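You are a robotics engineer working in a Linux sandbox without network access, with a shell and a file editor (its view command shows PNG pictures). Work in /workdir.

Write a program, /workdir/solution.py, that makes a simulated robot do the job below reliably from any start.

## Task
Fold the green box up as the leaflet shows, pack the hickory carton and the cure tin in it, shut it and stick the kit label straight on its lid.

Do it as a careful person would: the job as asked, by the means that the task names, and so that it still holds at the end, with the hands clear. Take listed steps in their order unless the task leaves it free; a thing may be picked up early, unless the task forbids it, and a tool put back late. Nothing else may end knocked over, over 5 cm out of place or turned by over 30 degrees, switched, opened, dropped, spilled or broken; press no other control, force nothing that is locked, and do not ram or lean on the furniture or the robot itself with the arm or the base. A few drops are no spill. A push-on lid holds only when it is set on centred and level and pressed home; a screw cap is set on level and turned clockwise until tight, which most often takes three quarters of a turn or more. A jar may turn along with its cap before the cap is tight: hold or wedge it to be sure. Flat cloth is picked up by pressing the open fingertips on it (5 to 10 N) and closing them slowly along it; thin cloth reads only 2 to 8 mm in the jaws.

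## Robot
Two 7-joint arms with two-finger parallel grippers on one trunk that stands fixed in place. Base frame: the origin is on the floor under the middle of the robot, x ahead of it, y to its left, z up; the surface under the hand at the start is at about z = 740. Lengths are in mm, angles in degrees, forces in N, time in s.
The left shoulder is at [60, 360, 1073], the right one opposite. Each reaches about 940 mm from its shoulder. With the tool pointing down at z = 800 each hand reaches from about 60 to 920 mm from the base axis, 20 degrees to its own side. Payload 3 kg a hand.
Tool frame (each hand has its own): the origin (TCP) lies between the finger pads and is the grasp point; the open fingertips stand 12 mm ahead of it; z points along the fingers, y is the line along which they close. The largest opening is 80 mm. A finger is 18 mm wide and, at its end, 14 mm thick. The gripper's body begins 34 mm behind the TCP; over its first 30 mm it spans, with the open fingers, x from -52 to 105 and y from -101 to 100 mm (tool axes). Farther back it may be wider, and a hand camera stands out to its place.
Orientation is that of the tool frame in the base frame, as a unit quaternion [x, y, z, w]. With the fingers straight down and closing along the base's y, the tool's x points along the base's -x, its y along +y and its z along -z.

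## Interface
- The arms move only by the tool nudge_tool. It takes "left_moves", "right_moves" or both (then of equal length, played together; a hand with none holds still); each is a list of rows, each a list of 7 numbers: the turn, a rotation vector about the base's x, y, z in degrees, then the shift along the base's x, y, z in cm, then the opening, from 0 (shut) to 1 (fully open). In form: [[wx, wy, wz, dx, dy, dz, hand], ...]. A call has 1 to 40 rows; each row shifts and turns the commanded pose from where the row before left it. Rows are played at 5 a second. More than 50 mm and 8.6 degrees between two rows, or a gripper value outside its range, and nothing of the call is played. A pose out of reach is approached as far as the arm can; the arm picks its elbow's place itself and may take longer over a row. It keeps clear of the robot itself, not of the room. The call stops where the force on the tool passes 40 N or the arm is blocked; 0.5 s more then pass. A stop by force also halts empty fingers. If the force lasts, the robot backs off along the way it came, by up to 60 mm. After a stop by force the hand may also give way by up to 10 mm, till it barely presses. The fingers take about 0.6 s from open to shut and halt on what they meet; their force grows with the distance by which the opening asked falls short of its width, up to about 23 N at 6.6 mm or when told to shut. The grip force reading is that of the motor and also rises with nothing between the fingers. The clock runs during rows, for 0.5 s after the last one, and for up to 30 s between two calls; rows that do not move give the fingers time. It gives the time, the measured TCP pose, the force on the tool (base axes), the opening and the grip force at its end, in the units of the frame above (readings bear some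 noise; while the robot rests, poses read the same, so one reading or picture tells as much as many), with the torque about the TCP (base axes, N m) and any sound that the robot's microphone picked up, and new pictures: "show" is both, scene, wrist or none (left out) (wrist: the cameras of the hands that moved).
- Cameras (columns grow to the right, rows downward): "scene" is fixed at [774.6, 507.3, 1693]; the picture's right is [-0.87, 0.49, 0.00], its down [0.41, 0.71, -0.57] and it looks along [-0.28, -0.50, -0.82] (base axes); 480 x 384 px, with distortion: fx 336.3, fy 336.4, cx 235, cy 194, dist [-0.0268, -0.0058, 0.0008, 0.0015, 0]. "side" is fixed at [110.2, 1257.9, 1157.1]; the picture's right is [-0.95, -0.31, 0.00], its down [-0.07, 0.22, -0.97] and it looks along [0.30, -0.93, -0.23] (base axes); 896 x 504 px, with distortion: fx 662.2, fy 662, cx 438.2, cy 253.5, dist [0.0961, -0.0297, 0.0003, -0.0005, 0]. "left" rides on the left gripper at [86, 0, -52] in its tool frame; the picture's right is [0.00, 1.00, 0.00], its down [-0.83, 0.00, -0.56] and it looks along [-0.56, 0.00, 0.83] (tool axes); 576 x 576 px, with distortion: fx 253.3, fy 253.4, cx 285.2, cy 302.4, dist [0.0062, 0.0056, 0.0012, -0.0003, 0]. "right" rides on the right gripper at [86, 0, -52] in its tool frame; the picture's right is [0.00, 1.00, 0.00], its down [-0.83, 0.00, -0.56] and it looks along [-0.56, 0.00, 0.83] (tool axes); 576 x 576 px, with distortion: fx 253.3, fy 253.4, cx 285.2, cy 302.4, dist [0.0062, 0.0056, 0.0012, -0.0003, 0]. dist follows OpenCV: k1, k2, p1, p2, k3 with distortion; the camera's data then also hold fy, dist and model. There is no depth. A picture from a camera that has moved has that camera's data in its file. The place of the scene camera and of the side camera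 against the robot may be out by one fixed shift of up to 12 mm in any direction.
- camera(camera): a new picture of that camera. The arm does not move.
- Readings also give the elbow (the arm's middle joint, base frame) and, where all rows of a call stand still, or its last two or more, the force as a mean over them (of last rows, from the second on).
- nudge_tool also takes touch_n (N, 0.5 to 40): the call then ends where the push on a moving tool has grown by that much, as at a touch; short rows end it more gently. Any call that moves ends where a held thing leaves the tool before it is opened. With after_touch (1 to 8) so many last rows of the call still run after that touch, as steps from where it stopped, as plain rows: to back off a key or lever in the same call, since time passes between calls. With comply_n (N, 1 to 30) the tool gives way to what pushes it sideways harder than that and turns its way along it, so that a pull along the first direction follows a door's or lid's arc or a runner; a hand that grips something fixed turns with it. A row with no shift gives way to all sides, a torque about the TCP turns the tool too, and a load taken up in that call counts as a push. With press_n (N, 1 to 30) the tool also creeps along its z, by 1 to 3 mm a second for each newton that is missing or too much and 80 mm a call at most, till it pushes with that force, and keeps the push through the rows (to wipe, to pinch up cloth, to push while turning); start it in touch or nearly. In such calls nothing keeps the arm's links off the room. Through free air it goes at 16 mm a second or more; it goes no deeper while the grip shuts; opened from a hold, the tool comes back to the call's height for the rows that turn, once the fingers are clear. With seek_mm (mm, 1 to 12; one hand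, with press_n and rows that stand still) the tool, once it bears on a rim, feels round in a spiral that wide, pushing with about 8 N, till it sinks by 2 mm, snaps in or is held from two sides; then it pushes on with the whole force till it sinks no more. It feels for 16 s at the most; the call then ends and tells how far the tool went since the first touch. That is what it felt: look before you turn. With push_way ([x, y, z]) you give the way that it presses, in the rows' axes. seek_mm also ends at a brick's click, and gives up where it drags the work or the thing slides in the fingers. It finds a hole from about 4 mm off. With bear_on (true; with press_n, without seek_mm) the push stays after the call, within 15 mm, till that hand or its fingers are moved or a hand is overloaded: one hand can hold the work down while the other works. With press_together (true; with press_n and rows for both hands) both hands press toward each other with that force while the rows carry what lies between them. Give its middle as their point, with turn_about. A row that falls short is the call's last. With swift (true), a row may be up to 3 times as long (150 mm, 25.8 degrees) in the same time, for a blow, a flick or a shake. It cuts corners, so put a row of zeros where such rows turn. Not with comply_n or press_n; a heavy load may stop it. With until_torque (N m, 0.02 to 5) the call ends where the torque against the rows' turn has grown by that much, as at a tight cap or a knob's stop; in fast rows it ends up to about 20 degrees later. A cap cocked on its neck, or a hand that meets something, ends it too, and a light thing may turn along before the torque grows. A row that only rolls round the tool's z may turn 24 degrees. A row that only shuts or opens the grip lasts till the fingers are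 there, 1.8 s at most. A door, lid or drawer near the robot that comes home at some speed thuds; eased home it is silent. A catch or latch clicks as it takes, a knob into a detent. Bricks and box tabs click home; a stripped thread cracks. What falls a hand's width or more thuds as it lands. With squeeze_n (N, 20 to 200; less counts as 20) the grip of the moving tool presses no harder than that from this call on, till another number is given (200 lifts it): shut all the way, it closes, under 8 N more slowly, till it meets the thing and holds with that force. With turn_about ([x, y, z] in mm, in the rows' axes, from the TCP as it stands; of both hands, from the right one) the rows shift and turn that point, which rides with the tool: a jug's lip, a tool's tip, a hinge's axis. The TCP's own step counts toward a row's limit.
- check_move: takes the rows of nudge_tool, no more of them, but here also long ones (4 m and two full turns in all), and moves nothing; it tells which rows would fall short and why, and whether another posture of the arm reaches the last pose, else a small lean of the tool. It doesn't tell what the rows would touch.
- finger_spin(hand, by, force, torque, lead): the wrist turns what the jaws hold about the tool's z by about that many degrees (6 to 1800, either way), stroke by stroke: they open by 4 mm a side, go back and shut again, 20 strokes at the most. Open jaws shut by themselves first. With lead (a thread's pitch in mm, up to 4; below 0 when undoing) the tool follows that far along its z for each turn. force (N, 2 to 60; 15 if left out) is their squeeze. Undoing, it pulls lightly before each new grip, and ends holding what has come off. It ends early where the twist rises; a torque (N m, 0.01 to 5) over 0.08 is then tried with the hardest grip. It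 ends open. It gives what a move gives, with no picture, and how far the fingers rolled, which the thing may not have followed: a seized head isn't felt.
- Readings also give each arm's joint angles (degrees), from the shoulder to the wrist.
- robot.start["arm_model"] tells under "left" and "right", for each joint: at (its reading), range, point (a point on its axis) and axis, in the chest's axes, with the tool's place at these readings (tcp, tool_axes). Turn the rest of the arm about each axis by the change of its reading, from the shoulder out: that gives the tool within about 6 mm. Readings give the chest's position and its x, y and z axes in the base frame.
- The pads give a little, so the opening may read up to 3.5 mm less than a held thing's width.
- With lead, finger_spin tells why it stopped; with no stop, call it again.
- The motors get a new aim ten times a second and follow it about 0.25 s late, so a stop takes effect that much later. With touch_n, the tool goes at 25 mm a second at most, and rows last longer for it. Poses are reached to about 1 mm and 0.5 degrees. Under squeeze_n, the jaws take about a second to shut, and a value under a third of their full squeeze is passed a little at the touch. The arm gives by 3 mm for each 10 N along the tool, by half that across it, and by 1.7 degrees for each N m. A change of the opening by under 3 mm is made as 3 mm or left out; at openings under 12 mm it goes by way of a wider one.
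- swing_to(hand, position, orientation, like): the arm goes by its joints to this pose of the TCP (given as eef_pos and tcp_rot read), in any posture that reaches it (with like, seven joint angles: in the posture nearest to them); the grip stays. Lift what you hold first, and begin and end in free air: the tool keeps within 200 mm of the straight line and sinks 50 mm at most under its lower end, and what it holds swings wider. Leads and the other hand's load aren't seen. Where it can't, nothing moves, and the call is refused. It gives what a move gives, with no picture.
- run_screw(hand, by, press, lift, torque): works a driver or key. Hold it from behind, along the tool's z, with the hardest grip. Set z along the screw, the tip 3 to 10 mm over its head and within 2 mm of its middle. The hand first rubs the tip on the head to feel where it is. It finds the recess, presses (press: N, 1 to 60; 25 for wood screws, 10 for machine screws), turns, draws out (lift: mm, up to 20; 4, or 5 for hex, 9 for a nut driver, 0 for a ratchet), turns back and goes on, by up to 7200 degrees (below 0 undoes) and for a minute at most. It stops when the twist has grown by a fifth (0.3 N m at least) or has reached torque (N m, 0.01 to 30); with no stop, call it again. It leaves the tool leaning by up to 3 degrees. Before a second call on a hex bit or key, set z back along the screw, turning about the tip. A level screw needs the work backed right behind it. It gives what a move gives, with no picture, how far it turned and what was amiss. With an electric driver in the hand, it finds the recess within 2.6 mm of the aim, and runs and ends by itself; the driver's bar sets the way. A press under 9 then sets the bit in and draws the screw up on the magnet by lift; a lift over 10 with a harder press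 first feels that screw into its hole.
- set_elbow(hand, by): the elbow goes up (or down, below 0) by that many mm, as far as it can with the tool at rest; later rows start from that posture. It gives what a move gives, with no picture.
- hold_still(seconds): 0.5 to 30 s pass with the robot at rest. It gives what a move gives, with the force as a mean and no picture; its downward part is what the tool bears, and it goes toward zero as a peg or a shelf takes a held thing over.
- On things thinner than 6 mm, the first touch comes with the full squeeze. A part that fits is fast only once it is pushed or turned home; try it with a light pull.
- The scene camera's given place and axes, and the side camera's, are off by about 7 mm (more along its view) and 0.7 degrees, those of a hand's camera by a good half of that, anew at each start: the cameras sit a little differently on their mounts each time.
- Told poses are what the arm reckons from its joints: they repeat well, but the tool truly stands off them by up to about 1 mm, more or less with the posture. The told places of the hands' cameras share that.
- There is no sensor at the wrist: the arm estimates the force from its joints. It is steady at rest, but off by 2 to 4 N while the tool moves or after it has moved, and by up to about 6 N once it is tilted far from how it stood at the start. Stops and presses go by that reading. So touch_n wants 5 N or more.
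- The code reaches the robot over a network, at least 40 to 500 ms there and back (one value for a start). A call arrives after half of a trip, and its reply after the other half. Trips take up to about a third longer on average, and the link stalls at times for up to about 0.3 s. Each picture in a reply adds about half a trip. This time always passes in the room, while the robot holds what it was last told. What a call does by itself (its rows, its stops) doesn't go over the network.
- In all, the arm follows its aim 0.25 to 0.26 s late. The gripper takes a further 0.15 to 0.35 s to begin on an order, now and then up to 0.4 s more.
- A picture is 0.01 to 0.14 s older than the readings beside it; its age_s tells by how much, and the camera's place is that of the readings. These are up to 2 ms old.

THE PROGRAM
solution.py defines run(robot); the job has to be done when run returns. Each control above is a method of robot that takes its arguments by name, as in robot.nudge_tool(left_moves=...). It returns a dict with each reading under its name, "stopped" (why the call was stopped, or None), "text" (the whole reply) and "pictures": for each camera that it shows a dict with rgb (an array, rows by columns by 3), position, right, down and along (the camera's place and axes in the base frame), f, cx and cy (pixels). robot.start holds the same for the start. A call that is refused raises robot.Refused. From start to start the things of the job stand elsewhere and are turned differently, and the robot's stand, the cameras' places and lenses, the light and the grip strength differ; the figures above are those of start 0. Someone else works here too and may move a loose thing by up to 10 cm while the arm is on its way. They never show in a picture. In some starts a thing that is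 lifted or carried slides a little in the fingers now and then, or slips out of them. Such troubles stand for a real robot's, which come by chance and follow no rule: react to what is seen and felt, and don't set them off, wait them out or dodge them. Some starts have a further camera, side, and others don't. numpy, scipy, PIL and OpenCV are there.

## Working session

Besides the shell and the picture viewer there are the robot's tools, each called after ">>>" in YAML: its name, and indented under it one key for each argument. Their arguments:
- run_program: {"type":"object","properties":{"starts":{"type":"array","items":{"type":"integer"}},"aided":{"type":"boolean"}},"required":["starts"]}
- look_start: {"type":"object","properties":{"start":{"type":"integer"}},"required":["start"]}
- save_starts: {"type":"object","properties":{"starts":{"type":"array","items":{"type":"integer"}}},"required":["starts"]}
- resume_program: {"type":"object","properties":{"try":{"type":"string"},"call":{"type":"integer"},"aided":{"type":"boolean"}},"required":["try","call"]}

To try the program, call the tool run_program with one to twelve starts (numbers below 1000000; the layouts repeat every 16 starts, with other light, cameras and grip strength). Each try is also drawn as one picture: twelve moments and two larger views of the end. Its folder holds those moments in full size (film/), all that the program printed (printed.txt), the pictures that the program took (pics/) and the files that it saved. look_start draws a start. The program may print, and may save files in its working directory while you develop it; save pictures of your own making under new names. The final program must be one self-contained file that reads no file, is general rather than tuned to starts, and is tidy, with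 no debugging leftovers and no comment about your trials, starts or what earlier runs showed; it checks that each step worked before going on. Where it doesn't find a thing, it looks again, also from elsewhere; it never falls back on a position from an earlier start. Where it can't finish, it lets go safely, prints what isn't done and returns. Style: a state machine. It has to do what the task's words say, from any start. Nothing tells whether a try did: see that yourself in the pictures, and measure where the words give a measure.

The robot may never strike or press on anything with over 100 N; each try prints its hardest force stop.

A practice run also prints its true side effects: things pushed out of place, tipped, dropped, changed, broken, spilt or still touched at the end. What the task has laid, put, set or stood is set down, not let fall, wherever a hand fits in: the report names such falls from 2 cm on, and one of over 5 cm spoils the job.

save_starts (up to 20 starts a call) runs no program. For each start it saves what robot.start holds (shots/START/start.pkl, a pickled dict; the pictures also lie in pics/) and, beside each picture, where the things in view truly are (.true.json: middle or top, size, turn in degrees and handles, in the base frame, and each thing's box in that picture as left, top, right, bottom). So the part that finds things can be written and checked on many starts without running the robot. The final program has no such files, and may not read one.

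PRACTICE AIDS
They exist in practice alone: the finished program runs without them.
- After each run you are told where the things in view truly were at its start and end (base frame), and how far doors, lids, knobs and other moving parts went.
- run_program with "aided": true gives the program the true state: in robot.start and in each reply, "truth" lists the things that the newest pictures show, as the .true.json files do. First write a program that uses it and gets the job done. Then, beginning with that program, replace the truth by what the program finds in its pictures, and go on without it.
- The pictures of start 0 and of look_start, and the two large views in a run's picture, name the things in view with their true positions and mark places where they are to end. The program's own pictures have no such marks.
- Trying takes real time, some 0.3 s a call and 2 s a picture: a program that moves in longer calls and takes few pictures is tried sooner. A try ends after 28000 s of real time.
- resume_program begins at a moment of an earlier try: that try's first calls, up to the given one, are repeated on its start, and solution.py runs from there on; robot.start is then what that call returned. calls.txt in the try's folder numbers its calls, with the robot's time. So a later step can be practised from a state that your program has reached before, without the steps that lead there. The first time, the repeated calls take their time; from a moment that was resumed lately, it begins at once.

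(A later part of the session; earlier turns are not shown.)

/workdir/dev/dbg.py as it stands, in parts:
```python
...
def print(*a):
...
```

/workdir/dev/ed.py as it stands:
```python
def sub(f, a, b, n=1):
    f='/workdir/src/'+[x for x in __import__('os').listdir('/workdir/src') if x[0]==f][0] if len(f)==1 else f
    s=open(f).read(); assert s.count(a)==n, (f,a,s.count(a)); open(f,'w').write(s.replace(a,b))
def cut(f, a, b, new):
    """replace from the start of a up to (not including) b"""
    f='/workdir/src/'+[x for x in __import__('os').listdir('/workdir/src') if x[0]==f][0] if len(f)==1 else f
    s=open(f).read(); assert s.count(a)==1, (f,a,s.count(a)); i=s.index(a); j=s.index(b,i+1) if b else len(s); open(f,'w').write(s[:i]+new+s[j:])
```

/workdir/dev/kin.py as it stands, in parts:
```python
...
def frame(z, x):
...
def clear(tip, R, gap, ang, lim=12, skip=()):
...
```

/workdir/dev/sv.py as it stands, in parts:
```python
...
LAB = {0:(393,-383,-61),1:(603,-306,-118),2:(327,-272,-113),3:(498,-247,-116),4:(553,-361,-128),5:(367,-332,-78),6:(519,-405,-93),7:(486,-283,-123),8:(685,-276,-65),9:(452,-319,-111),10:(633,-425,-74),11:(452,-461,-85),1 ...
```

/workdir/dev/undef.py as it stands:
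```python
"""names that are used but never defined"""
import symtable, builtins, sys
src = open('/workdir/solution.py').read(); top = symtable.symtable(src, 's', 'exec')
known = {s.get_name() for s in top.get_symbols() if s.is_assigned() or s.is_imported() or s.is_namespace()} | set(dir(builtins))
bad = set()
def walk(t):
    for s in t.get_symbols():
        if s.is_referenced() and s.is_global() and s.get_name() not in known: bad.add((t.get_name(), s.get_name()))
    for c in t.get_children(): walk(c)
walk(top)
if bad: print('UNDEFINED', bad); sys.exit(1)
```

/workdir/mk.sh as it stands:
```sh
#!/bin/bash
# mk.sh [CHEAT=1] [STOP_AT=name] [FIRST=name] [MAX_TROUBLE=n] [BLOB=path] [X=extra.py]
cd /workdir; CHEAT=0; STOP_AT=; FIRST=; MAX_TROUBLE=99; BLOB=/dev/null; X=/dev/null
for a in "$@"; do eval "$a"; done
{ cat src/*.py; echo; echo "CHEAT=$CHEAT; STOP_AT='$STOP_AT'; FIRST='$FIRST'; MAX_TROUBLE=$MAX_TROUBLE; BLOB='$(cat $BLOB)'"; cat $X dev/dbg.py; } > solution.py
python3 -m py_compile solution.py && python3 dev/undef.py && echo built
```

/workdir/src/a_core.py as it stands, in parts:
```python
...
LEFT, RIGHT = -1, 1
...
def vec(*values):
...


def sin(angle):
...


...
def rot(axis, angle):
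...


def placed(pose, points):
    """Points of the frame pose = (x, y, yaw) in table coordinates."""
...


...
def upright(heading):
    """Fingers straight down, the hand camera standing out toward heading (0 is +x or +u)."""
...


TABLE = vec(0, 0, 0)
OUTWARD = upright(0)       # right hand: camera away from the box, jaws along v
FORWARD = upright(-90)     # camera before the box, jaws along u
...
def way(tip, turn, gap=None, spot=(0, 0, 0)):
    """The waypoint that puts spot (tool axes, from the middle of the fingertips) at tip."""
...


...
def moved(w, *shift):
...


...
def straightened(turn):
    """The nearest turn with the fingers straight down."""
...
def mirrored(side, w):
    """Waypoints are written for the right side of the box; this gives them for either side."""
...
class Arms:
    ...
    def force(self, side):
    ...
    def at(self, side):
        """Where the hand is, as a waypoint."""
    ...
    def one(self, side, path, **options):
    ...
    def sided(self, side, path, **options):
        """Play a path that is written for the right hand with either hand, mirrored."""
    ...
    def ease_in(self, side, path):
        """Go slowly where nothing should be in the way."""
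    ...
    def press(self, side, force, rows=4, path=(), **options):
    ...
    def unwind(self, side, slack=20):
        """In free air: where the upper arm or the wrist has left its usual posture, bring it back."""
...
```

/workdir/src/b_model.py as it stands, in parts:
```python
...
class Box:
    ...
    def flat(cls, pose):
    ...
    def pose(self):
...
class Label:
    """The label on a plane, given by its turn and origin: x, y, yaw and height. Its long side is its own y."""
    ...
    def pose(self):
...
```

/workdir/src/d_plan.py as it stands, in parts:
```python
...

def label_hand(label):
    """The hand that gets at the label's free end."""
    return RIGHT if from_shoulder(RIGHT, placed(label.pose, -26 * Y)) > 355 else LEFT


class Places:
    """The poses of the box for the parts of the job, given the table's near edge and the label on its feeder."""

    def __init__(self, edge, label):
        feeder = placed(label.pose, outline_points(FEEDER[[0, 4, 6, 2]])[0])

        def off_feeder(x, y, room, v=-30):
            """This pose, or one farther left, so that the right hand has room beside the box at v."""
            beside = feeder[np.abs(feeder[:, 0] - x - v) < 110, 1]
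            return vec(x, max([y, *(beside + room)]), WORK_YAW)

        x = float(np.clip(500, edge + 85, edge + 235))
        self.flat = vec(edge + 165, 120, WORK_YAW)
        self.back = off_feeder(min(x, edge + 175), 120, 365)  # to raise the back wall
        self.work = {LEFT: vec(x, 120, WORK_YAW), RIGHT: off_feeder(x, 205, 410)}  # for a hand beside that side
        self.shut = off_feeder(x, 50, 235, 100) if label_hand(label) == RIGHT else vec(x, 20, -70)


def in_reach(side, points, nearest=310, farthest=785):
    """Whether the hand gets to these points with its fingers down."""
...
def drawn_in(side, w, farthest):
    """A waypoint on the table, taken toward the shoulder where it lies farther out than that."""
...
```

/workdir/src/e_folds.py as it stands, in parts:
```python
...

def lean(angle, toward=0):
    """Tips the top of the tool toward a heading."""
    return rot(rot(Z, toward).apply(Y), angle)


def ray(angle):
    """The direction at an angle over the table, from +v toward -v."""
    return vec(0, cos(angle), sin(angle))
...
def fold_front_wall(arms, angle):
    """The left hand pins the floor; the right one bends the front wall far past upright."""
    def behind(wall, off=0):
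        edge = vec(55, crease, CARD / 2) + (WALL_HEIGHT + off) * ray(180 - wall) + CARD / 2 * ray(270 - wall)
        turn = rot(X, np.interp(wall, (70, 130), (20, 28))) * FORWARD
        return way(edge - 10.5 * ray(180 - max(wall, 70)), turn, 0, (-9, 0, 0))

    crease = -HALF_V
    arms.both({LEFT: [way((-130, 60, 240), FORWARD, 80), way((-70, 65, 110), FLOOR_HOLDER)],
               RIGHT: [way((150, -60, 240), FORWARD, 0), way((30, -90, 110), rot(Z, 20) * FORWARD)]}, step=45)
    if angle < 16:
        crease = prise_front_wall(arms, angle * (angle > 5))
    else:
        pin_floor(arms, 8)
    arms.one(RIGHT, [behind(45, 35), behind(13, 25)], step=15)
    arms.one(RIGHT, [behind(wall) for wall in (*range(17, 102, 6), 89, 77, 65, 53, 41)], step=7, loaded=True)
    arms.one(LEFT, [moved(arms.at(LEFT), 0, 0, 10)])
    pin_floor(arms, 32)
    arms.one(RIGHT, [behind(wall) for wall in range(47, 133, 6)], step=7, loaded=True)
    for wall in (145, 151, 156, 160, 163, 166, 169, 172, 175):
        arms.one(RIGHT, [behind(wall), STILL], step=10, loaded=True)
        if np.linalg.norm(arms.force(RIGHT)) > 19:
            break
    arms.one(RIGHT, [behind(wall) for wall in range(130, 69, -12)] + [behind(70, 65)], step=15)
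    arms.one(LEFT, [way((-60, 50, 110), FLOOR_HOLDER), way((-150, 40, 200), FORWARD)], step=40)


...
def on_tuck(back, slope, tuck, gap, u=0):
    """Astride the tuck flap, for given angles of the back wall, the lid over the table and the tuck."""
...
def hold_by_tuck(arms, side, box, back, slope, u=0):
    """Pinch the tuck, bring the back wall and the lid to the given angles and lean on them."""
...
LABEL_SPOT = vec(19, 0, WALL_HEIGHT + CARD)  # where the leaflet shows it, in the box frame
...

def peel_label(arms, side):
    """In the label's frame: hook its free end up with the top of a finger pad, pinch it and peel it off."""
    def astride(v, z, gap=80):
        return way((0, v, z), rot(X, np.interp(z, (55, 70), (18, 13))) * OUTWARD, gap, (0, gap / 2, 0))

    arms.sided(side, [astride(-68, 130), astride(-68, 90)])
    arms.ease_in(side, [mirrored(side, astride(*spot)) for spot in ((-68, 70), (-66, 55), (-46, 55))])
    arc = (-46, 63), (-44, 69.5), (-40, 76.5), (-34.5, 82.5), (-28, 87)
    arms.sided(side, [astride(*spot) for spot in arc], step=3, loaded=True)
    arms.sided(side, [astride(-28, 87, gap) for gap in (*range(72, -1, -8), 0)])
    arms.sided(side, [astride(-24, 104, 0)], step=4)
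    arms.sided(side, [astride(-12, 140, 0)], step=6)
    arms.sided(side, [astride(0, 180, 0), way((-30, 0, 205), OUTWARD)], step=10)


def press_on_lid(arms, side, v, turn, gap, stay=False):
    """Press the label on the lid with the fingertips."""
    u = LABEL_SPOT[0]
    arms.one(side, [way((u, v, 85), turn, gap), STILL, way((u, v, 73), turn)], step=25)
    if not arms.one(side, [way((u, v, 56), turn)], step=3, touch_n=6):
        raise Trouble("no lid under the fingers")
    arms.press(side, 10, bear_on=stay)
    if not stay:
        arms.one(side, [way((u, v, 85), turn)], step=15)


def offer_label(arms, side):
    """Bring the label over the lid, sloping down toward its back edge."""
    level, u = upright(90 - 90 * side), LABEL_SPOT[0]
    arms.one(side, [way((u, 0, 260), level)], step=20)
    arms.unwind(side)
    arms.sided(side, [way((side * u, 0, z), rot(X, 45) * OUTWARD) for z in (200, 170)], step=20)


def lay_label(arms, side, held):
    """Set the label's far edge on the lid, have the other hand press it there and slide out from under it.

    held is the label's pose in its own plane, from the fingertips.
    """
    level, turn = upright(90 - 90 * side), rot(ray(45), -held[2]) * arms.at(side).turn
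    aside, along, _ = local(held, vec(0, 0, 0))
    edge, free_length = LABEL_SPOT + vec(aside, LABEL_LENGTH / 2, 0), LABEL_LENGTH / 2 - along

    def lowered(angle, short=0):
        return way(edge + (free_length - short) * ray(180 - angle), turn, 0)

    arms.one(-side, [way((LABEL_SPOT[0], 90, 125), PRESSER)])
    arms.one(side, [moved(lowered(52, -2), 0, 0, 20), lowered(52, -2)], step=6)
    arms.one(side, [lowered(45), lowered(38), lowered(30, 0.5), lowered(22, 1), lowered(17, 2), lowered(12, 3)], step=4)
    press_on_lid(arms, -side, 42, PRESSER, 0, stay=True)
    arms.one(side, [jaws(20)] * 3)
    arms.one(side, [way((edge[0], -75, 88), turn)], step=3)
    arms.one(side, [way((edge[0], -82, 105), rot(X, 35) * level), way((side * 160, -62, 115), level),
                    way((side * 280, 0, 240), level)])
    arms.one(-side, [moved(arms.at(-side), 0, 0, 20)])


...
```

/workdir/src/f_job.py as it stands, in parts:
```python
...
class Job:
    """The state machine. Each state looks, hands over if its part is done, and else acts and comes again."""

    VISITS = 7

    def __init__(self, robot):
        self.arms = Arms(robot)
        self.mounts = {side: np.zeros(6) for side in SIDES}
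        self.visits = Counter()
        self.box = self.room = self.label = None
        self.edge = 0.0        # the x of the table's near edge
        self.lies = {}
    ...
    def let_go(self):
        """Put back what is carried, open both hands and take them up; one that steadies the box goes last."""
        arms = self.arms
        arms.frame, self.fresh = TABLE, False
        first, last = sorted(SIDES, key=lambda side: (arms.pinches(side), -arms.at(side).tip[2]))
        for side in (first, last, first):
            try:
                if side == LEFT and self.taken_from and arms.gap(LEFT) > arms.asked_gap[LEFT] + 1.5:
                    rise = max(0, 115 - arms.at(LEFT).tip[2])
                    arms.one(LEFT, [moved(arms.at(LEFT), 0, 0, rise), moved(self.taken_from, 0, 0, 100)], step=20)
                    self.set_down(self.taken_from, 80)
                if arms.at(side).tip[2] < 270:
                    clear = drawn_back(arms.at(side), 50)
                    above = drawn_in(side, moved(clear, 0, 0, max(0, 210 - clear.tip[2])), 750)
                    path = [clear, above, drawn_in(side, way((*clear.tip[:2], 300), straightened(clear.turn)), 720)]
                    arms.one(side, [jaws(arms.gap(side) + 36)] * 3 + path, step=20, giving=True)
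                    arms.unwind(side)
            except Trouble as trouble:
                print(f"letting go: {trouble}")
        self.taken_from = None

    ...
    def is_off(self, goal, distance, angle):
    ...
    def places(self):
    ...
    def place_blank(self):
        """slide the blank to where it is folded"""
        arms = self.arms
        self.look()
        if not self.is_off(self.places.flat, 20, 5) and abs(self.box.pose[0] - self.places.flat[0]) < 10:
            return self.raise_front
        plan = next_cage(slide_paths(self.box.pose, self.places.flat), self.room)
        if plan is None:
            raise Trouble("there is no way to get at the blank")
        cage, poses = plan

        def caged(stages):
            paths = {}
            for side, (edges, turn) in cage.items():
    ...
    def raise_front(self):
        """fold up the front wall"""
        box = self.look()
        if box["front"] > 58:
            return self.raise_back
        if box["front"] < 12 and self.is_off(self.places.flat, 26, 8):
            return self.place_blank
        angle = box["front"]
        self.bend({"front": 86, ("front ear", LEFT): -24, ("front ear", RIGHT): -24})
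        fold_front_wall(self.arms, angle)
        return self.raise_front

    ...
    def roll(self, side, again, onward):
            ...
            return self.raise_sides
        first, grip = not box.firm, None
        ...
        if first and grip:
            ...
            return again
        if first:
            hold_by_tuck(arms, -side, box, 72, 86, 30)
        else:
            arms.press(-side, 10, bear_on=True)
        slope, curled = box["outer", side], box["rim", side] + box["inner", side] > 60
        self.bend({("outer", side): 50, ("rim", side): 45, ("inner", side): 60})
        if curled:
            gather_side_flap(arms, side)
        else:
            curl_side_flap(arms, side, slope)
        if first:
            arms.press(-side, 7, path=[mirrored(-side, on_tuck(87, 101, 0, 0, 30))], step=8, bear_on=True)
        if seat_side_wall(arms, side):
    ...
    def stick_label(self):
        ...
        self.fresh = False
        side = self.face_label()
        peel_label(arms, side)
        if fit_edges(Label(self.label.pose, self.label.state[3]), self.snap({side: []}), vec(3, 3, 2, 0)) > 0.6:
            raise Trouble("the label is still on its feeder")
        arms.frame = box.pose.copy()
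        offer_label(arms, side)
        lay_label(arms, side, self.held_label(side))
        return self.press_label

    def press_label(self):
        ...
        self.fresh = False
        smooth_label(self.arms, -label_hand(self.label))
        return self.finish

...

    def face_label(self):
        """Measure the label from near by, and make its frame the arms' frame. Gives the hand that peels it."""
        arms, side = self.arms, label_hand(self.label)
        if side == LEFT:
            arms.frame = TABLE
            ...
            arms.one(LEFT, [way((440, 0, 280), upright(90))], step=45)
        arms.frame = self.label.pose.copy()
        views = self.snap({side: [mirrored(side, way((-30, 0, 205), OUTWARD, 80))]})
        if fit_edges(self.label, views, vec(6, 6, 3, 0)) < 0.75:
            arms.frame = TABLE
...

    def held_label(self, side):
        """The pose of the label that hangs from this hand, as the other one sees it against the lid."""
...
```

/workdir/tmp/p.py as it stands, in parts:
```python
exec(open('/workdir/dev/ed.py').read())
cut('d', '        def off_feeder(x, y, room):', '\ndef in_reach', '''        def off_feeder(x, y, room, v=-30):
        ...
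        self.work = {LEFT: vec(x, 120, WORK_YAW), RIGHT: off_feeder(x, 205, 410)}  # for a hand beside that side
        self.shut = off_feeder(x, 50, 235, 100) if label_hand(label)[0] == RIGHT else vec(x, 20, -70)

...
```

```bash
cd /workdir && cat > tmp/ed2.py <<'EOF'
exec(open('/workdir/dev/ed.py').read())
cut('d', 'def label_hand(label):', 'class Places', '''def label_hand(label):
    """The hand that gets at the label's free end, and its turn there, leaning no more than its reach asks."""
    for angle, side in product((0, 8, -8, 15, -15, 22, -22, 29, -29), (RIGHT, LEFT)):
        wrist = placed(label.pose, vec(side * 220 * sin(angle), -100, 0))
        if in_reach(side, wrist, 295 + abs(angle) / 2, 778):
            return side, lean(side * angle) * upright(90 - 90 * side)
    return RIGHT, OUTWARD


''')
sub('d', "if label_hand(label) == RIGHT else", "if label_hand(label)[0] == RIGHT else")
sub('e', '''def lean(angle, toward=0):
    """Tips the top of the tool toward a heading."""
    return rot(rot(Z, toward).apply(Y), angle)


''', '')
sub('a', '''TABLE = vec(0, 0, 0)
''', '''def lean(angle, toward=0):
    """Tips the top of the tool toward a heading."""
    return rot(rot(Z, toward).apply(Y), angle)


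TABLE = vec(0, 0, 0)
''')
cut('e', 'def peel_label(arms, side):', 'def press_on_lid', '''def peel_label(arms, side, level):
    """In the label's frame: hook its free end up with the top of a finger pad, pinch it and peel it off."""
    def astride(v, z, gap=80):
        tilt = np.interp(z, (55, 70), (18 + 1.4 * sag, 13))
        return way((0, v, z - sag), rot(X, tilt) * level, gap, (0, side * gap / 2, 0))

    sag = 9 * abs(level.apply(X)[2])  # of a fingertip's corner, where the hand leans
    arms.one(side, [astride(-68, 130), astride(-68, 90)])
    arms.ease_in(side, [astride(-68, 70), astride(-66, 55), astride(-46, 55)])
    arc = (-46, 63), (-44, 69.5), (-40, 76.5), (-34.5, 82.5), (-28, 87)
    arms.one(side, [astride(*spot) for spot in arc], step=3, loaded=True)
    arms.one(side, [astride(-28, 87, gap) for gap in (*range(72, -1, -8), 0)])
    arms.one(side, [astride(-24, 104, 0)], step=4)
    arms.one(side, [astride(-12, 140, 0)], step=6)
    arms.one(side, [astride(0, 180, 0), over_feeder(side, level)], step=10)


''')
sub('e', '''def peel_label(''', '''def over_feeder(side, level, gap=None):
    """In the label's frame: from where the hand's camera sees the label."""
    return way((-30 * side, 0, 205), level, gap)


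def peel_label(''')
sub('e', '''def offer_label(arms, side):
    """Bring the label over the lid, sloping down toward its back edge."""
    level, u = upright(90 - 90 * side), LABEL_SPOT[0]
    arms.one(side, [way((u, 0, 260), level)], step=20)
    arms.unwind(side)
    arms.sided(side, [way((side * u, 0, z), rot(X, 45) * OUTWARD) for z in (200, 170)], step=20)
''', '''def offer_label(arms, side, level):
    """Bring the label over the lid, sloping down toward its back edge."""
    u = LABEL_SPOT[0]
    arms.one(side, [way((u, 0, 260), level)], step=20)
    arms.unwind(side)
    arms.one(side, [way((u, 0, z), rot(X, 45) * level) for z in (200, 170)], step=20)
''')
sub('e', 'def lay_label(arms, side, held):', 'def lay_label(arms, side, level, held):')
sub('e', "level, turn = upright(90 - 90 * side), rot(ray(45), -held[2]) * arms.at(side).turn", "turn = rot(ray(45), -held[2]) * arms.at(side).turn")
sub('f', '''        side = self.face_label()
        peel_label(arms, side)
''', '''        side, level = label_hand(self.label)
        self.face_label(side, level)
        peel_label(arms, side, level)
''')
sub('f', '''        offer_label(arms, side)
        lay_label(arms, side, self.held_label(side))
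''', '''        offer_label(arms, side, level)
        lay_label(arms, side, level, self.held_label(side))
''')
sub('f', "-label_hand(self.label))", "-label_hand(self.label)[0])")
sub('f', '''    def face_label(self):
        """Measure the label from near by, and make its frame the arms' frame. Gives the hand that peels it."""
        arms, side = self.arms, label_hand(self.label)
''', '''    def face_label(self, side, level):
        """Measure the label from near by with the hand that is to peel it, and make its frame the arms' frame."""
        arms = self.arms
''')
sub('f', "[mirrored(side, way((-30, 0, 205), OUTWARD, 80))]", "[over_feeder(side, level, 80)]")
sub('f', '''        arms.frame = self.label.pose.copy()
        return side
''', '''        arms.frame = self.label.pose.copy()
''')
# front wall
sub('e', '''        if np.linalg.norm(arms.force(RIGHT)) > 19:
''', '''        if arms.at(RIGHT).tip[2] < 23.5 or np.linalg.norm(arms.force(RIGHT)) > 26:
''')
sub('f', '''        if box["front"] > 58:
''', '''        if box["front"] > (83 if self.visits[self.raise_front] < 7 else 75):
''')
sub('f', "VISITS = 7", "VISITS = 10")
sub('f', '''        if not self.is_off(self.places.flat, 20, 5) and abs(self.box.pose[0] - self.places.flat[0]) < 10:
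''', '''        if not self.is_off(self.places.flat, 22, 5) and self.box.pose[0] > self.places.flat[0] - 10:
''')
# roll
sub('f', '''        if first:
            hold_by_tuck(arms, -side, box, 72, 86, 30)
        else:
            arms.press(-side, 10, bear_on=True)
        slope, curled = box["outer", side], box["rim", side] + box["inner", side] > 60
''', '''        slope, curled = box["outer", side], box["rim", side] + box["inner", side] > 60
        if first:
            hold_by_tuck(arms, -side, box, *((88, 102) if curled else (72, 86)), 30)
        else:
            arms.press(-side, 10, bear_on=True)
''')
sub('f', "path=[mirrored(-side, on_tuck(87, 101, 0, 0, 30))]", "path=[mirrored(-side, on_tuck(88, 102, 0, 0, 30))]")
sub('f', '''                    above = drawn_in(side, moved(clear, 0, 0, max(0, 210 - clear.tip[2])), 750)
                    path = [clear, above, drawn_in(side, way((*clear.tip[:2], 300), straightened(clear.turn)), 720)]
''', '''                    apart = np.clip(260 - side * (arms.at(-side).tip[1] - clear.tip[1]), 0, 120)
                    above = drawn_in(side, moved(clear, 0, -side * apart / 3, max(0, 170 - clear.tip[2])), 750)
                    high = way(clear.tip * (1, 1, 0) + (0, -side * apart, 300), straightened(clear.turn))
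                    path = [clear, above, drawn_in(side, high, 720)]
''')
EOF
python3 tmp/ed2.py; cat > tmp/t8.py <<'EOF'
exec(open('/workdir/dev/sv.py').read())
for k, p in LAB.items():
    s, l = label_hand(Label(vec(*p), 75)); print(k, s, '%.0f' % np.degrees(np.arcsin(l.apply(X)[2])), end=' | ')
EOF
python3 tmp/t8.py; echo; for k in 0 2 5 9 11; do python3 dev/dry.py $k 2>&1 | grep -E 'label|layout|Err'; done
```

```text
0 -1 -15 | 1 1 0 | 2 -1 0 | 3 1 0 | 4 1 0 | 5 -1 0 | 6 1 0 | 7 1 0 | 8 1 0 | 9 1 0 | 10 1 0 | 11 1 0 | 12 1 0 | 13 1 0 | 14 1 0 | 15 1 0 | 
layout 0 calls 326 rows 2590 swings 15 time 681
  offer_label                    hands 999 arm 313 margin 32 l j4 err 1 j6 18l fast 21 l[-24 5 62 129 6 36 -38]
  lay_label                      hands 999 arm  81 margin 8 l j4 err 1 j6 -2l fast 69 l[-124 50 125 163 -36 48 -36]
  press_on_lid<lay_label         hands 999 arm  81 margin 43 r j4 err 1 j6 78r fast 8 
  look<press_label               hands 999 arm 293 margin 13 l j4 err 1 j6 48l fast 7 l[-123 49 125 161 -35 48 -36]
layout 2 calls 326 rows 2609 swings 16 time 685
  lay_label                      hands 999 arm  80 margin 8 l j4 err 0 j6 19l fast 16 
  press_on_lid<lay_label         hands 999 arm  80 margin 51 r j7 err 1 j6 74r fast 6 
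layout 5 calls 326 rows 2656 swings 16 time 694
  held_label                     hands 999 arm  93 margin 15 r j4 err 0 j6 52r fast 18 
  lay_label                      hands 999 arm  76 margin 13 l j4 err 0 j6 20l fast 16 
  press_on_lid<lay_label         hands 999 arm  80 margin 43 r j4 err 1 j6 78r fast 8 
layout 9 calls 318 rows 2562 swings 13 time 671
  peel_label                     hands 999 arm 582 margin 5 r j4 err 1 j6 5r fast 24 
  lay_label                      hands 999 arm  80 margin 26 r j4 err 0 j6 16r fast 19 
  press_on_lid<lay_label         hands 999 arm  80 margin 55 l j2 err 1 j6 68l fast 5 
layout 11 calls 318 rows 2558 swings 12 time 671
  peel_label                     hands 999 arm 665 margin 6 r j4 err 1 j6 4r fast 23 
  lay_label                      hands 999 arm  80 margin 27 r j4 err 0 j6 17r fast 18 
  press_on_lid<lay_label         hands 999 arm  80 margin 55 l j2 err 1 j6 68l fast 5 
```

```bash
cd /workdir && cat > dev/dry_x.py <<'EOF'
if os.environ.get('SHUT'):
    _pi = Places.__init__
    def _p(self, *a): _pi(self, *a); self.shut = vec(*eval(os.environ['SHUT']))
    Places.__init__ = _p
EOF
for s in 500,20,-60 500,-20,-60 500,-20,-70 520,0,-55; do echo "== $s"; SHUT=$s python3 dev/dry.py 0 2>&1 | grep -E 'label|shut|tuck|FEED|Err|carry|unpinch'; done
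```

```text
== 500,20,-60
  carry_box<bring_box            hands 999 arm 157 margin 16 l j4 err 1 j6 5r fast 5 
  unpinch<leave_front_wall       hands 999 arm 132 margin 1 l j4 err 1 j6 10l fast 8 
  look<fold_tuck                 hands 999 arm 263 margin 3 l j4 err 0 j6 19l fast 11 
  shut_lid                       hands 999 arm  84 margin -0 r j4 err 19 j6 33l fast 24 
  held_label                     hands 999 arm  74 margin 0 r j4 err 4 j6 54r fast 23 
  lay_label                      hands 999 arm  71 margin 2 l j4 err 2 j6 -1l fast 62 
  press_on_lid<lay_label         hands 999 arm  81 margin 38 r j4 err 0 j6 80r fast 9 
== 500,-20,-60
  carry_box<bring_box            hands 999 arm 145 margin 16 l j4 err 1 j6 5r fast 4 
  shut_lid                       hands 999 arm  83 margin -21 r j4 err 451 j6 36l fast 23 
  look<shut                      hands 999 arm 246 margin -21 r j4 err 784 j6 -33r fast 258 r[-55 32 81 90 164 -33 113]
  held_label                     hands 999 arm 101 margin 26 r j4 err 0 j6 53r fast 11 
  lay_label                      hands 999 arm  78 margin 5 l j4 err 1 j6 1l fast 56 
  press_on_lid<lay_label         hands 999 arm  81 margin 41 r j7 err 1 j6 77r fast 7 
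== 500,-20,-70
  carry_box<bring_box            hands 999 arm 145 margin 16 l j4 err 0 j6 5r fast 4 
  shut_lid                       hands 999 arm  87 margin 21 r j7 err 1 j6 31l fast 10 
  lay_label                      hands 999 arm  81 margin 8 l j4 err 1 j6 0l fast 43 l[-132 37 142 164 -16 39 -44]
  press_on_lid<lay_label         hands 999 arm  81 margin 47 r j7 err 1 j6 75r fast 6 
  look<press_label               hands 999 arm 291 margin 12 l j4 err 1 j6 40l fast 7 l[-131 37 141 162 -15 40 -45]
== 520,0,-55
  carry_box<bring_box            hands 999 arm 137 margin 16 l j4 err 1 j6 5r fast 5 
  shut_lid                       hands 999 arm  67 margin 4 r j4 err 70 j6 37l fast 16 
  held_label                     hands 999 arm  79 margin 11 r j4 err 15 j6 55r fast 13 
  lay_label                      hands 999 arm  59 margin 3 l j4 err 1 j6 2l fast 57 
  press_on_lid<lay_label         hands 999 arm  81 margin 33 r j7 err 0 j6 81r fast 10 
```

```bash
cd /workdir && cat >> dev/dry_x.py <<'EOF'
if os.environ.get('LH'):
    _s, _a = eval(os.environ['LH']); G['label_hand'] = lambda label: (_s, lean(_s*_a)*upright(90-90*_s))
EOF
for c in "1,15 500,50,-90" "1,20 500,50,-90" "1,20 500,100,-90" "1,20 500,50,-80" "-1,11 500,20,-70"; do set -- $c; echo "== $c"; LH=$1 SHUT=$2 python3 dev/dry.py 0 2>&1 | grep -E 'label|shut|tuck|FEED|Err'; done;  TRACE=lay_label python3 dev/dry.py 0 | grep '^lay_label' | grep ' l '
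```

```text
== 1,15 500,50,-90
  shut_lid                       hands 999 arm  96 margin 27 l j4 err 1 j6 12l fast 12 
  peel_label                     hands 999 arm 663 margin 3 r j4 err 1 j6 23r fast 11 
  offer_label                    hands 999 arm 289 margin 12 r j4 err 1 j6 5r fast 33 
  lay_label                      hands 999 arm  83 margin 0 r j6 err 165 j6 -33r fast 26 
  press_on_lid<lay_label         hands 999 arm  83 margin 55 l j2 err 1 j6 68l fast 5 
  look<press_label               hands 999 arm 260 margin 0 r j6 err 292 j6 -33r fast 7 
== 1,20 500,50,-90
  shut_lid                       hands 999 arm  96 margin 27 l j4 err 1 j6 12l fast 12 
  offer_label                    hands 999 arm 299 margin 0 r j6 err 18 j6 -33r fast 40 r[111 47 -80 139 -48 -33 13]
  lay_label                      hands 999 arm  84 margin 0 r j6 err 42 j6 -33r fast 69 r[-91 47 102 143 -36 49 -52]
  press_on_lid<lay_label         hands 999 arm  84 margin 55 l j2 err 1 j6 68l fast 5 
  look<press_label               hands 999 arm 276 margin 31 r j4 err 0 j6 50r fast 7 r[-89 46 113 130 -27 63 -50]
== 1,20 500,100,-90
  shut_lid                       hands 999 arm  94 margin 23 l j4 err 1 j6 10l fast 14 
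  offer_label                    hands 999 arm 299 margin 2 r j6 err 1 j6 -31r fast 35 r[110 47 -77 131 -55 -27 23]
  lay_label                      hands 999 arm  83 margin 0 r j6 err 12 j6 -33r fast 51 r[-84 42 100 142 -33 45 -49]
  press_on_lid<lay_label         hands 999 arm  83 margin 57 l j7 err 1 j6 66l fast 5 
  look<press_label               hands 999 arm 276 margin 32 r j4 err 1 j6 45r fast 7 r[-82 42 112 129 -25 60 -47]
== 1,20 500,50,-80
  shut_lid                       hands 999 arm  94 margin 28 l j4 err 1 j6 22l fast 10 
  offer_label                    hands 999 arm 297 margin 0 r j6 err 11 j6 -33r fast 11 
  lay_label                      hands 999 arm  87 margin 0 r j6 err 109 j6 -33r fast 56 r[-79 45 93 132 -32 53 -66]
  press_on_lid<lay_label         hands 999 arm  86 margin 53 l j2 err 1 j6 64l fast 4 
  look<press_label               hands 999 arm 276 margin 42 r j4 err 1 j6 54r fast 6 r[-90 44 114 131 -25 62 -52]
== -1,11 500,20,-70
  look<fold_tuck                 hands 999 arm 282 margin 5 l j4 err 0 j6 23l fast 14 
  shut_lid                       hands 999 arm  89 margin 24 r j7 err 1 j6 28l fast 12 
  held_label                     hands 999 arm 102 margin 15 r j4 err 0 j6 52r fast 18 
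  lay_label                      hands 999 arm  81 margin 9 l j4 err 1 j6 4l fast 45 
  press_on_lid<lay_label         hands 999 arm  81 margin 43 r j4 err 1 j6 78r fast 8 
lay_label 295 l [498 3 914] [41 12 1 133 -98 29 54] 0
lay_label 295 l [500 3 901] [41 14 0 132 -100 29 56] 0
lay_label 295 l [500 3 886] [41 16 0 132 -102 29 59] 0
lay_label 296 l [498 2 883] [41 16 1 132 -103 30 59] 0
lay_label 296 l [491 -0 875] [42 17 1 132 -103 30 61] 0
lay_label 296 l [485 -2 867] [42 18 1 132 -104 31 63] 0
lay_label 296 l [481 -4 859] [43 19 2 132 -105 32 64] 0
lay_label 296 l [478 -5 851] [43 20 2 132 -106 32 66] 0
lay_label 296 l [475 -6 841] [43 21 2 131 -107 33 67] 0
lay_label 301 l [471 -7 834] [43 22 2 131 -107 33 69] 0
lay_label 301 l [463 -10 834] [44 22 3 132 -107 34 69] 0
lay_label 301 l [455 -13 835] [45 21 3 133 -106 35 69] 0
lay_label 301 l [447 -16 835] [45 21 4 133 -105 35 69] 0
lay_label 301 l [438 -19 836] [46 21 4 134 -104 36 69] 0
lay_label 301 l [430 -22 836] [46 20 5 134 -103 36 69] 0
lay_label 302 l [425 -24 845] [45 18 5 135 -99 31 65] 0
lay_label 302 l [412 25 858] [37 12 2 142 -92 13 54] 0
lay_label 302 l [396 101 863] [14 4 15 160 -39 -2 -3] 1
lay_label 302 l [388 171 884] [-91 19 108 166 -28 12 -27] 0
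lay_label 302 l [396 229 938] [-114 36 120 166 -36 31 -29] 0
lay_label 302 l [403 286 992] [-124 50 125 163 -36 48 -36] 0
```

```bash
cd /workdir && cat > tmp/ed2.py <<'EOF'
exec(open('/workdir/dev/ed.py').read())
cut('d', 'def label_hand(label):', 'class Places', '''def label_hand(label):
    """The hand that gets at the label's free end, and its turn there, leaning left as far as its reach asks."""
    for angle, side in product((0, 8, 15, 22, 29), (RIGHT, LEFT)):
        if in_reach(side, placed(label.pose, vec(-220 * sin(angle), -100, 0)), 295, 778):
            return side, lean(-angle) * upright(90 - 90 * side)
    return RIGHT, OUTWARD


''')
sub('e', 'def lay_label(arms, side, level, held):', 'def lay_label(arms, side, held):')
sub('e', "    turn = rot(ray(45), -held[2]) * arms.at(side).turn", "    level, turn = upright(90 - 90 * side), rot(ray(45), -held[2]) * arms.at(side).turn")
sub('f', "lay_label(arms, side, level, self", "lay_label(arms, side, self")
EOF
python3 tmp/ed2.py; python3 tmp/t8.py; echo; python3 dev/dry.py 0 2>&1 | grep -E 'label|layout|Err'; ls runs/127_start176/state*.bin | tail -12 | tr '\n' ' '; ./mk.sh BLOB=runs/127_start176/state315.bin
```

```text
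0 -1 -15 | 1 1 0 | 2 -1 0 | 3 1 0 | 4 1 0 | 5 -1 0 | 6 1 0 | 7 1 0 | 8 1 0 | 9 1 0 | 10 1 0 | 11 1 0 | 12 1 0 | 13 1 0 | 14 1 0 | 15 1 0 | 
layout 0 calls 326 rows 2591 swings 15 time 681
  offer_label                    hands 999 arm 313 margin 32 l j4 err 1 j6 18l fast 21 l[-24 5 62 129 6 36 -38]
  lay_label                      hands 999 arm  81 margin 13 l j4 err 0 j6 20l fast 16 
  press_on_lid<lay_label         hands 999 arm  81 margin 43 r j4 err 1 j6 78r fast 8 
runs/127_start176/state276.bin runs/127_start176/state278.bin runs/127_start176/state294.bin runs/127_start176/state297.bin runs/127_start176/state314.bin runs/127_start176/state315.bin runs/127_start176/state319.bin runs/127_start176/state324.bin runs/127_start176/state329.bin runs/127_start176/state335.bin runs/127_start176/state341.bin runs/127_start176/state346.bin built
```

>>> resume_program:
  try: "127_start176"
  call: 315
  aided: true

```text
start 176: the program ran to its end; ended at 819 s after 30 calls; force stops 8, the hardest at 48 N; side effects: none; picture: runs/128_start176/film.png
truly, at the start (base frame, mm): green box middle [406.0, 74.0, 741.0], turned -97.0 degrees; hickory carton middle [616.0, 306.0, 750.0], turned -112.0 degrees; green box inside top [410.0, 73.0, 743.0], turned -97.0 degrees; cure tin middle [514.0, 432.0, 750.0], turned -70.0 degrees; kit label middle [393.0, -383.0, 815.0], turned -61.0 degrees; green box right back ear middle [486.0, -73.0, 741.0], turned to 0.0 degrees (shut 90.0, open 0.0); green box right outer wall middle [388.0, -66.0, 741.0], turned to 0.0 degrees (shut 90.0, open 0.0); green box right wall top middle [383.0, -102.0, 741.0], turned to 0.0 degrees (shut 90.0, open 0.0); green box right lid wing middle [587.0, -72.0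, 741.0], turned to 0.0 degrees (shut 90.0, open 0.0); green box back wall middle [505.0, 61.0, 741.0], turned to -0.0 degrees (shut 90.0, open 0.0); green box right inner wall middle [379.0, -137.0, 741.0], turned to 0.0 degrees (shut 90.0, open 0.0); green box left back ear middle [521.0, 195.0, 741.0], turned to 0.0 degrees (shut 90.0, open 0.0); green box left lid wing middle [618.0, 169.0, 741.0], turned to 0.0 degrees (shut 90.0, open 0.0); green box left inner wall middle [434.0, 284.0, 741.0], turned to 0.0 degrees (shut 90.0, open 0.0); green box lid middle [601.0, 48.0, 741.0], turned to -0.0 degrees (shut 90.0, open 0.0); green box left wall top middle [429.0, 249.0, 741.0], turned to 0.0 degrees (shut 90.0, open 0.0)
truly, at the end (base frame, mm): green box middle [471.0, 162.0, 741.0], turned -92.0 degrees; hickory carton middle [506.0, 80.0, 755.0], turned 180.0 degrees; green box inside top [475.0, 161.0, 743.0], turned -92.0 degrees; cure tin middle [507.0, 162.0, 754.0], turned 0.0 degrees; kit label middle [393.0, -383.0, 815.0], turned -61.0 degrees; green box left lid wing middle [673.0, 276.0, 752.0], turned to 0.4 degrees (shut 90.0, open 0.0); green box left back ear middle [573.0, 293.0, 744.0], turned to -0.1 degrees (shut 90.0, open 0.0); green box lid middle [667.0, 155.0, 752.0], turned to -0.4 degrees (shut 90.0, open 0.0); green box back wall middle [570.0, 158.0, 744.0], turned to 4.9 degrees (shut 90.0, open 0.0); green box left outer wall middle [476.0, 302.0, 742.0], turned to 0.1 degrees (shut 90.0, open 0.0); green box left wall top middle [477.0, 338.0, 742.0], turned to -0.0 degrees (shut 90.0, open 0.0); green box tuck flap middle [761.0, 152.0, 760.0], turned to 1.3 degrees (shut 90.0, open 0.0); green box left inner wall middle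 [478.0, 374.0, 742.0], turned to -0.0 degrees (shut 90.0, open 0.0); label feeder middle [416.0, -370.0, 777.0], turned -61.0 degrees; green box left front ear middle [382.0, 299.0, 757.0], turned to -1.3 degrees (shut 90.0, open 0.0); green box right lid wing middle [665.0, 34.0, 752.0], turned to 0.0 degrees (shut 90.0, open 0.0)
truly, parts that move: green box right back ear turns from 90 (shut) to 0 (open) degrees: 0 at the start, -0.1 to 0 on the way, -0 at the end; green box right outer wall turns from 90 (shut) to 0 (open) degrees: 0 at the start, 0 to 0.3 on the way, 0.2 at the end; green box right wall top turns from 90 (shut) to 0 (open) degrees: 0 at the start, -0.1 to 0 on the way, -0.1 at the end; green box right lid wing turns from 90 (shut) to 0 (open) degrees: 0 at the start, 0 to 0 on the way, 0 at the end; green box back wall turns from 90 (shut) to 0 (open) degrees: -0 at the start, -0 to 41.1 on the way, 4.9 at the end; green box right inner wall turns from 90 (shut) to 0 (open) degrees: 0 at the start, 0 to 0.1 on the way, 0 at the end; green box left back ear turns from 90 (shut) to 0 (open) degrees: 0 at the start, -0.1 to 0.1 on the way, -0.1 at the end; green box left lid wing turns from 90 (shut) to 0 (open) degrees: 0 at the start, 0 to 0.4 on the way, 0.4 at the end
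```

```bash
cd /workdir && head -30 runs/128_start176/log.txt | cut -c1-200; diff <(head -315 runs/128_start176/calls.txt) <(head -315 runs/127_start176/calls.txt) | head -20
```

```text
STATE stick_label #315 t=750
  #316 snap:1624 t=752 | l[-249.4 20.2 359.9] F[1 1 -1] g80.1 | r[250.3 19.9 360.4] F[2 -1 2] g80.1 ## F=32 B=5 box[-143 -29] y-2
LOOK #316 q=0.13 [500 19 -72] cpu0.6 err[29.0 -143.2 20.4] F=90(32) B=90(5) lid=92(-0) tk=90 LO=90(0) Lfe=90(-1) Lbe=90(-0) Lw=90(0)
  #317 snap:1624 t=754 | l[-250.7 -69.9 359.5] F[1 0 -1] g80.1 | r[250.0 -69.9 359.9] F[2 -0 2] g80.1 ## F=32 B=5 box[-143 -29] y-2
LOOK #317 q=0.09 [500 19 -72] cpu0.5 err[29.0 -143.2 20.4] F=90(32) B=90(5) lid=92 tk=90 LO=90(0) Lfe=90(-1) Lbe=90(-0) Lw=90(0) RT=90(-0)
  #318 snap:1624 t=756 | l[-249.9 109.7 360.1] F[1 1 -1] g80.1 | r[250.1 110.5 359.7] F[0 -1 2] g80.1 ## B=5 box[-143 -29] y-2
LOOK #318 q=0.10 [500 19 -72] cpu0.5 err[29.0 -143.2 20.4] F=90 B=90(5) lid=92(-0) tk=90(1) LO=90(0) Lfe=90(-1) Lbe=90(-0) Lw=90(0)
TROUBLE stick_label the box does not look as it should
stick_label: the box does not look as it should
STATE stick_label #318 t=756
  #319 snap:1624 t=758 | l[-250.1 20.2 359.5] F[1 -1 -2] g80.1 | r[250.1 19.4 359.8] F[1 -1 2] g80.1 ## F=32 B=5 box[-143 -29] y-2
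LOOK #319 q=0.07 [500 19 -72] cpu0.5 err[29.0 -143.2 20.4] F=90(32) B=90(5) lid=92(-0) tk=90 LO=90(0) Lfe=90(-1) Lbe=90(-0) Lw=90(0)
  #320 snap:1624 t=761 | l[-249.5 -70.2 359.9] F[1 -0 0] g80.1 | r[250.2 -70.0 360.2] F[2 -1 0] g80.1 ## F=32 B=5 box[-143 -29] y-2
LOOK #320 q=0.10 [500 19 -72] cpu0.5 err[29.0 -143.2 20.4] F=90(32) B=90(5) lid=92 tk=90 LO=90(0) Lfe=90(-1) Lbe=90(-0) RT=90(-0) Rfe=90(-1)
  #321 snap:1624 t=763 | l[-249.6 109.9 360.6] F[1 0 -1] g80.1 | r[250.1 110.4 360.0] F[0 -1 1] g80.1 ## B=5 box[-143 -29] y-2
LOOK #321 q=0.09 [500 19 -72] cpu0.6 err[29.0 -143.2 20.4] F=90 B=90(5) lid=92(-0) tk=90(1) LO=90(0) Lfe=90(-1) Lbe=90(-0) Lw=90(0)
TROUBLE stick_label the box does not look as it should
stick_label: the box does not look as it should
STATE stick_label #321 t=763
  #322 snap:1624 t=766 | l[-250.8 20.3 360.0] F[1 0 -0] g80.1 | r[250.4 19.5 360.3] F[1 -1 3] g80.1 ## F=32 B=5 box[-143 -29] y-2
LOOK #322 q=0.12 [500 19 -72] cpu0.5 err[29.0 -143.2 20.4] F=90(32) B=90(5) lid=92(-0) tk=90 LO=90(0) Lfe=90(-1) Lbe=90(-0) Lw=90(0)
  #323 snap:1624 t=768 | l[-249.5 -70.4 359.5] F[1 -0 1] g80.1 | r[249.7 -69.8 359.9] F[1 -2 1] g80.1 ## F=32 B=5 box[-143 -29] y-2
LOOK #323 q=0.10 [500 19 -72] cpu0.5 err[29.0 -143.2 20.4] F=90(32) B=90(5) lid=92 tk=90 LO=90(0) Lfe=90(-1) Lbe=90(-0) RT=90(-0) Rfe=90(-1)
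  #324 snap:1624 t=770 | l[-250.5 110.2 360.3] F[1 1 -0] g80.1 | r[250.3 110.7 359.8] F[1 -2 1] g80.1 ## B=5 box[-143 -29] y-2
LOOK #324 q=0.10 [500 19 -72] cpu0.5 err[29.0 -143.2 20.4] F=90 B=90(5) lid=92(-0) tk=90(1) LO=90(0) Lfe=90(-1) Lbe=90(-0) Lw=90(0)
TROUBLE stick_label the box does not look as it should
stick_label: the box does not look as it should
STATE stick_label #324 t=770
  #325 snap:1624 t=773 | l[-249.3 19.8 360.1] F[2 0 -1] g80.1 | r[249.6 19.6 360.3] F[1 -1 2] g80.1 ## F=32 B=5 box[-143 -29] y-2
LOOK #325 q=0.07 [500 19 -72] cpu0.5 err[29.0 -143.2 20.4] F=90(32) B=90(5) lid=92(-0) tk=90 LO=90(0) Lfe=90(-1) Lbe=90(-0) Lw=90(0)
61c61
< 61 139.8 s nudge_tool
---
> 61 139.9 s nudge_tool
74,315c74,315
< 74 175.4 s nudge_tool
< 75 176.6 s nudge_tool
< 76 177.6 s nudge_tool
< 77 178.6 s nudge_tool
< 78 179.6 s nudge_tool
< 79 180.5 s nudge_tool
< 80 183.5 s nudge_tool
< 81 185.9 s nudge_tool
< 82 190.5 s nudge_tool
< 83 195.5 s swing_to
< 84 197.4 s swing_to
< 85 200.4 s nudge_tool
< 86 202.6 s nudge_tool
< 87 203.4 s nudge_tool
< 88 205.6 s nudge_tool
```

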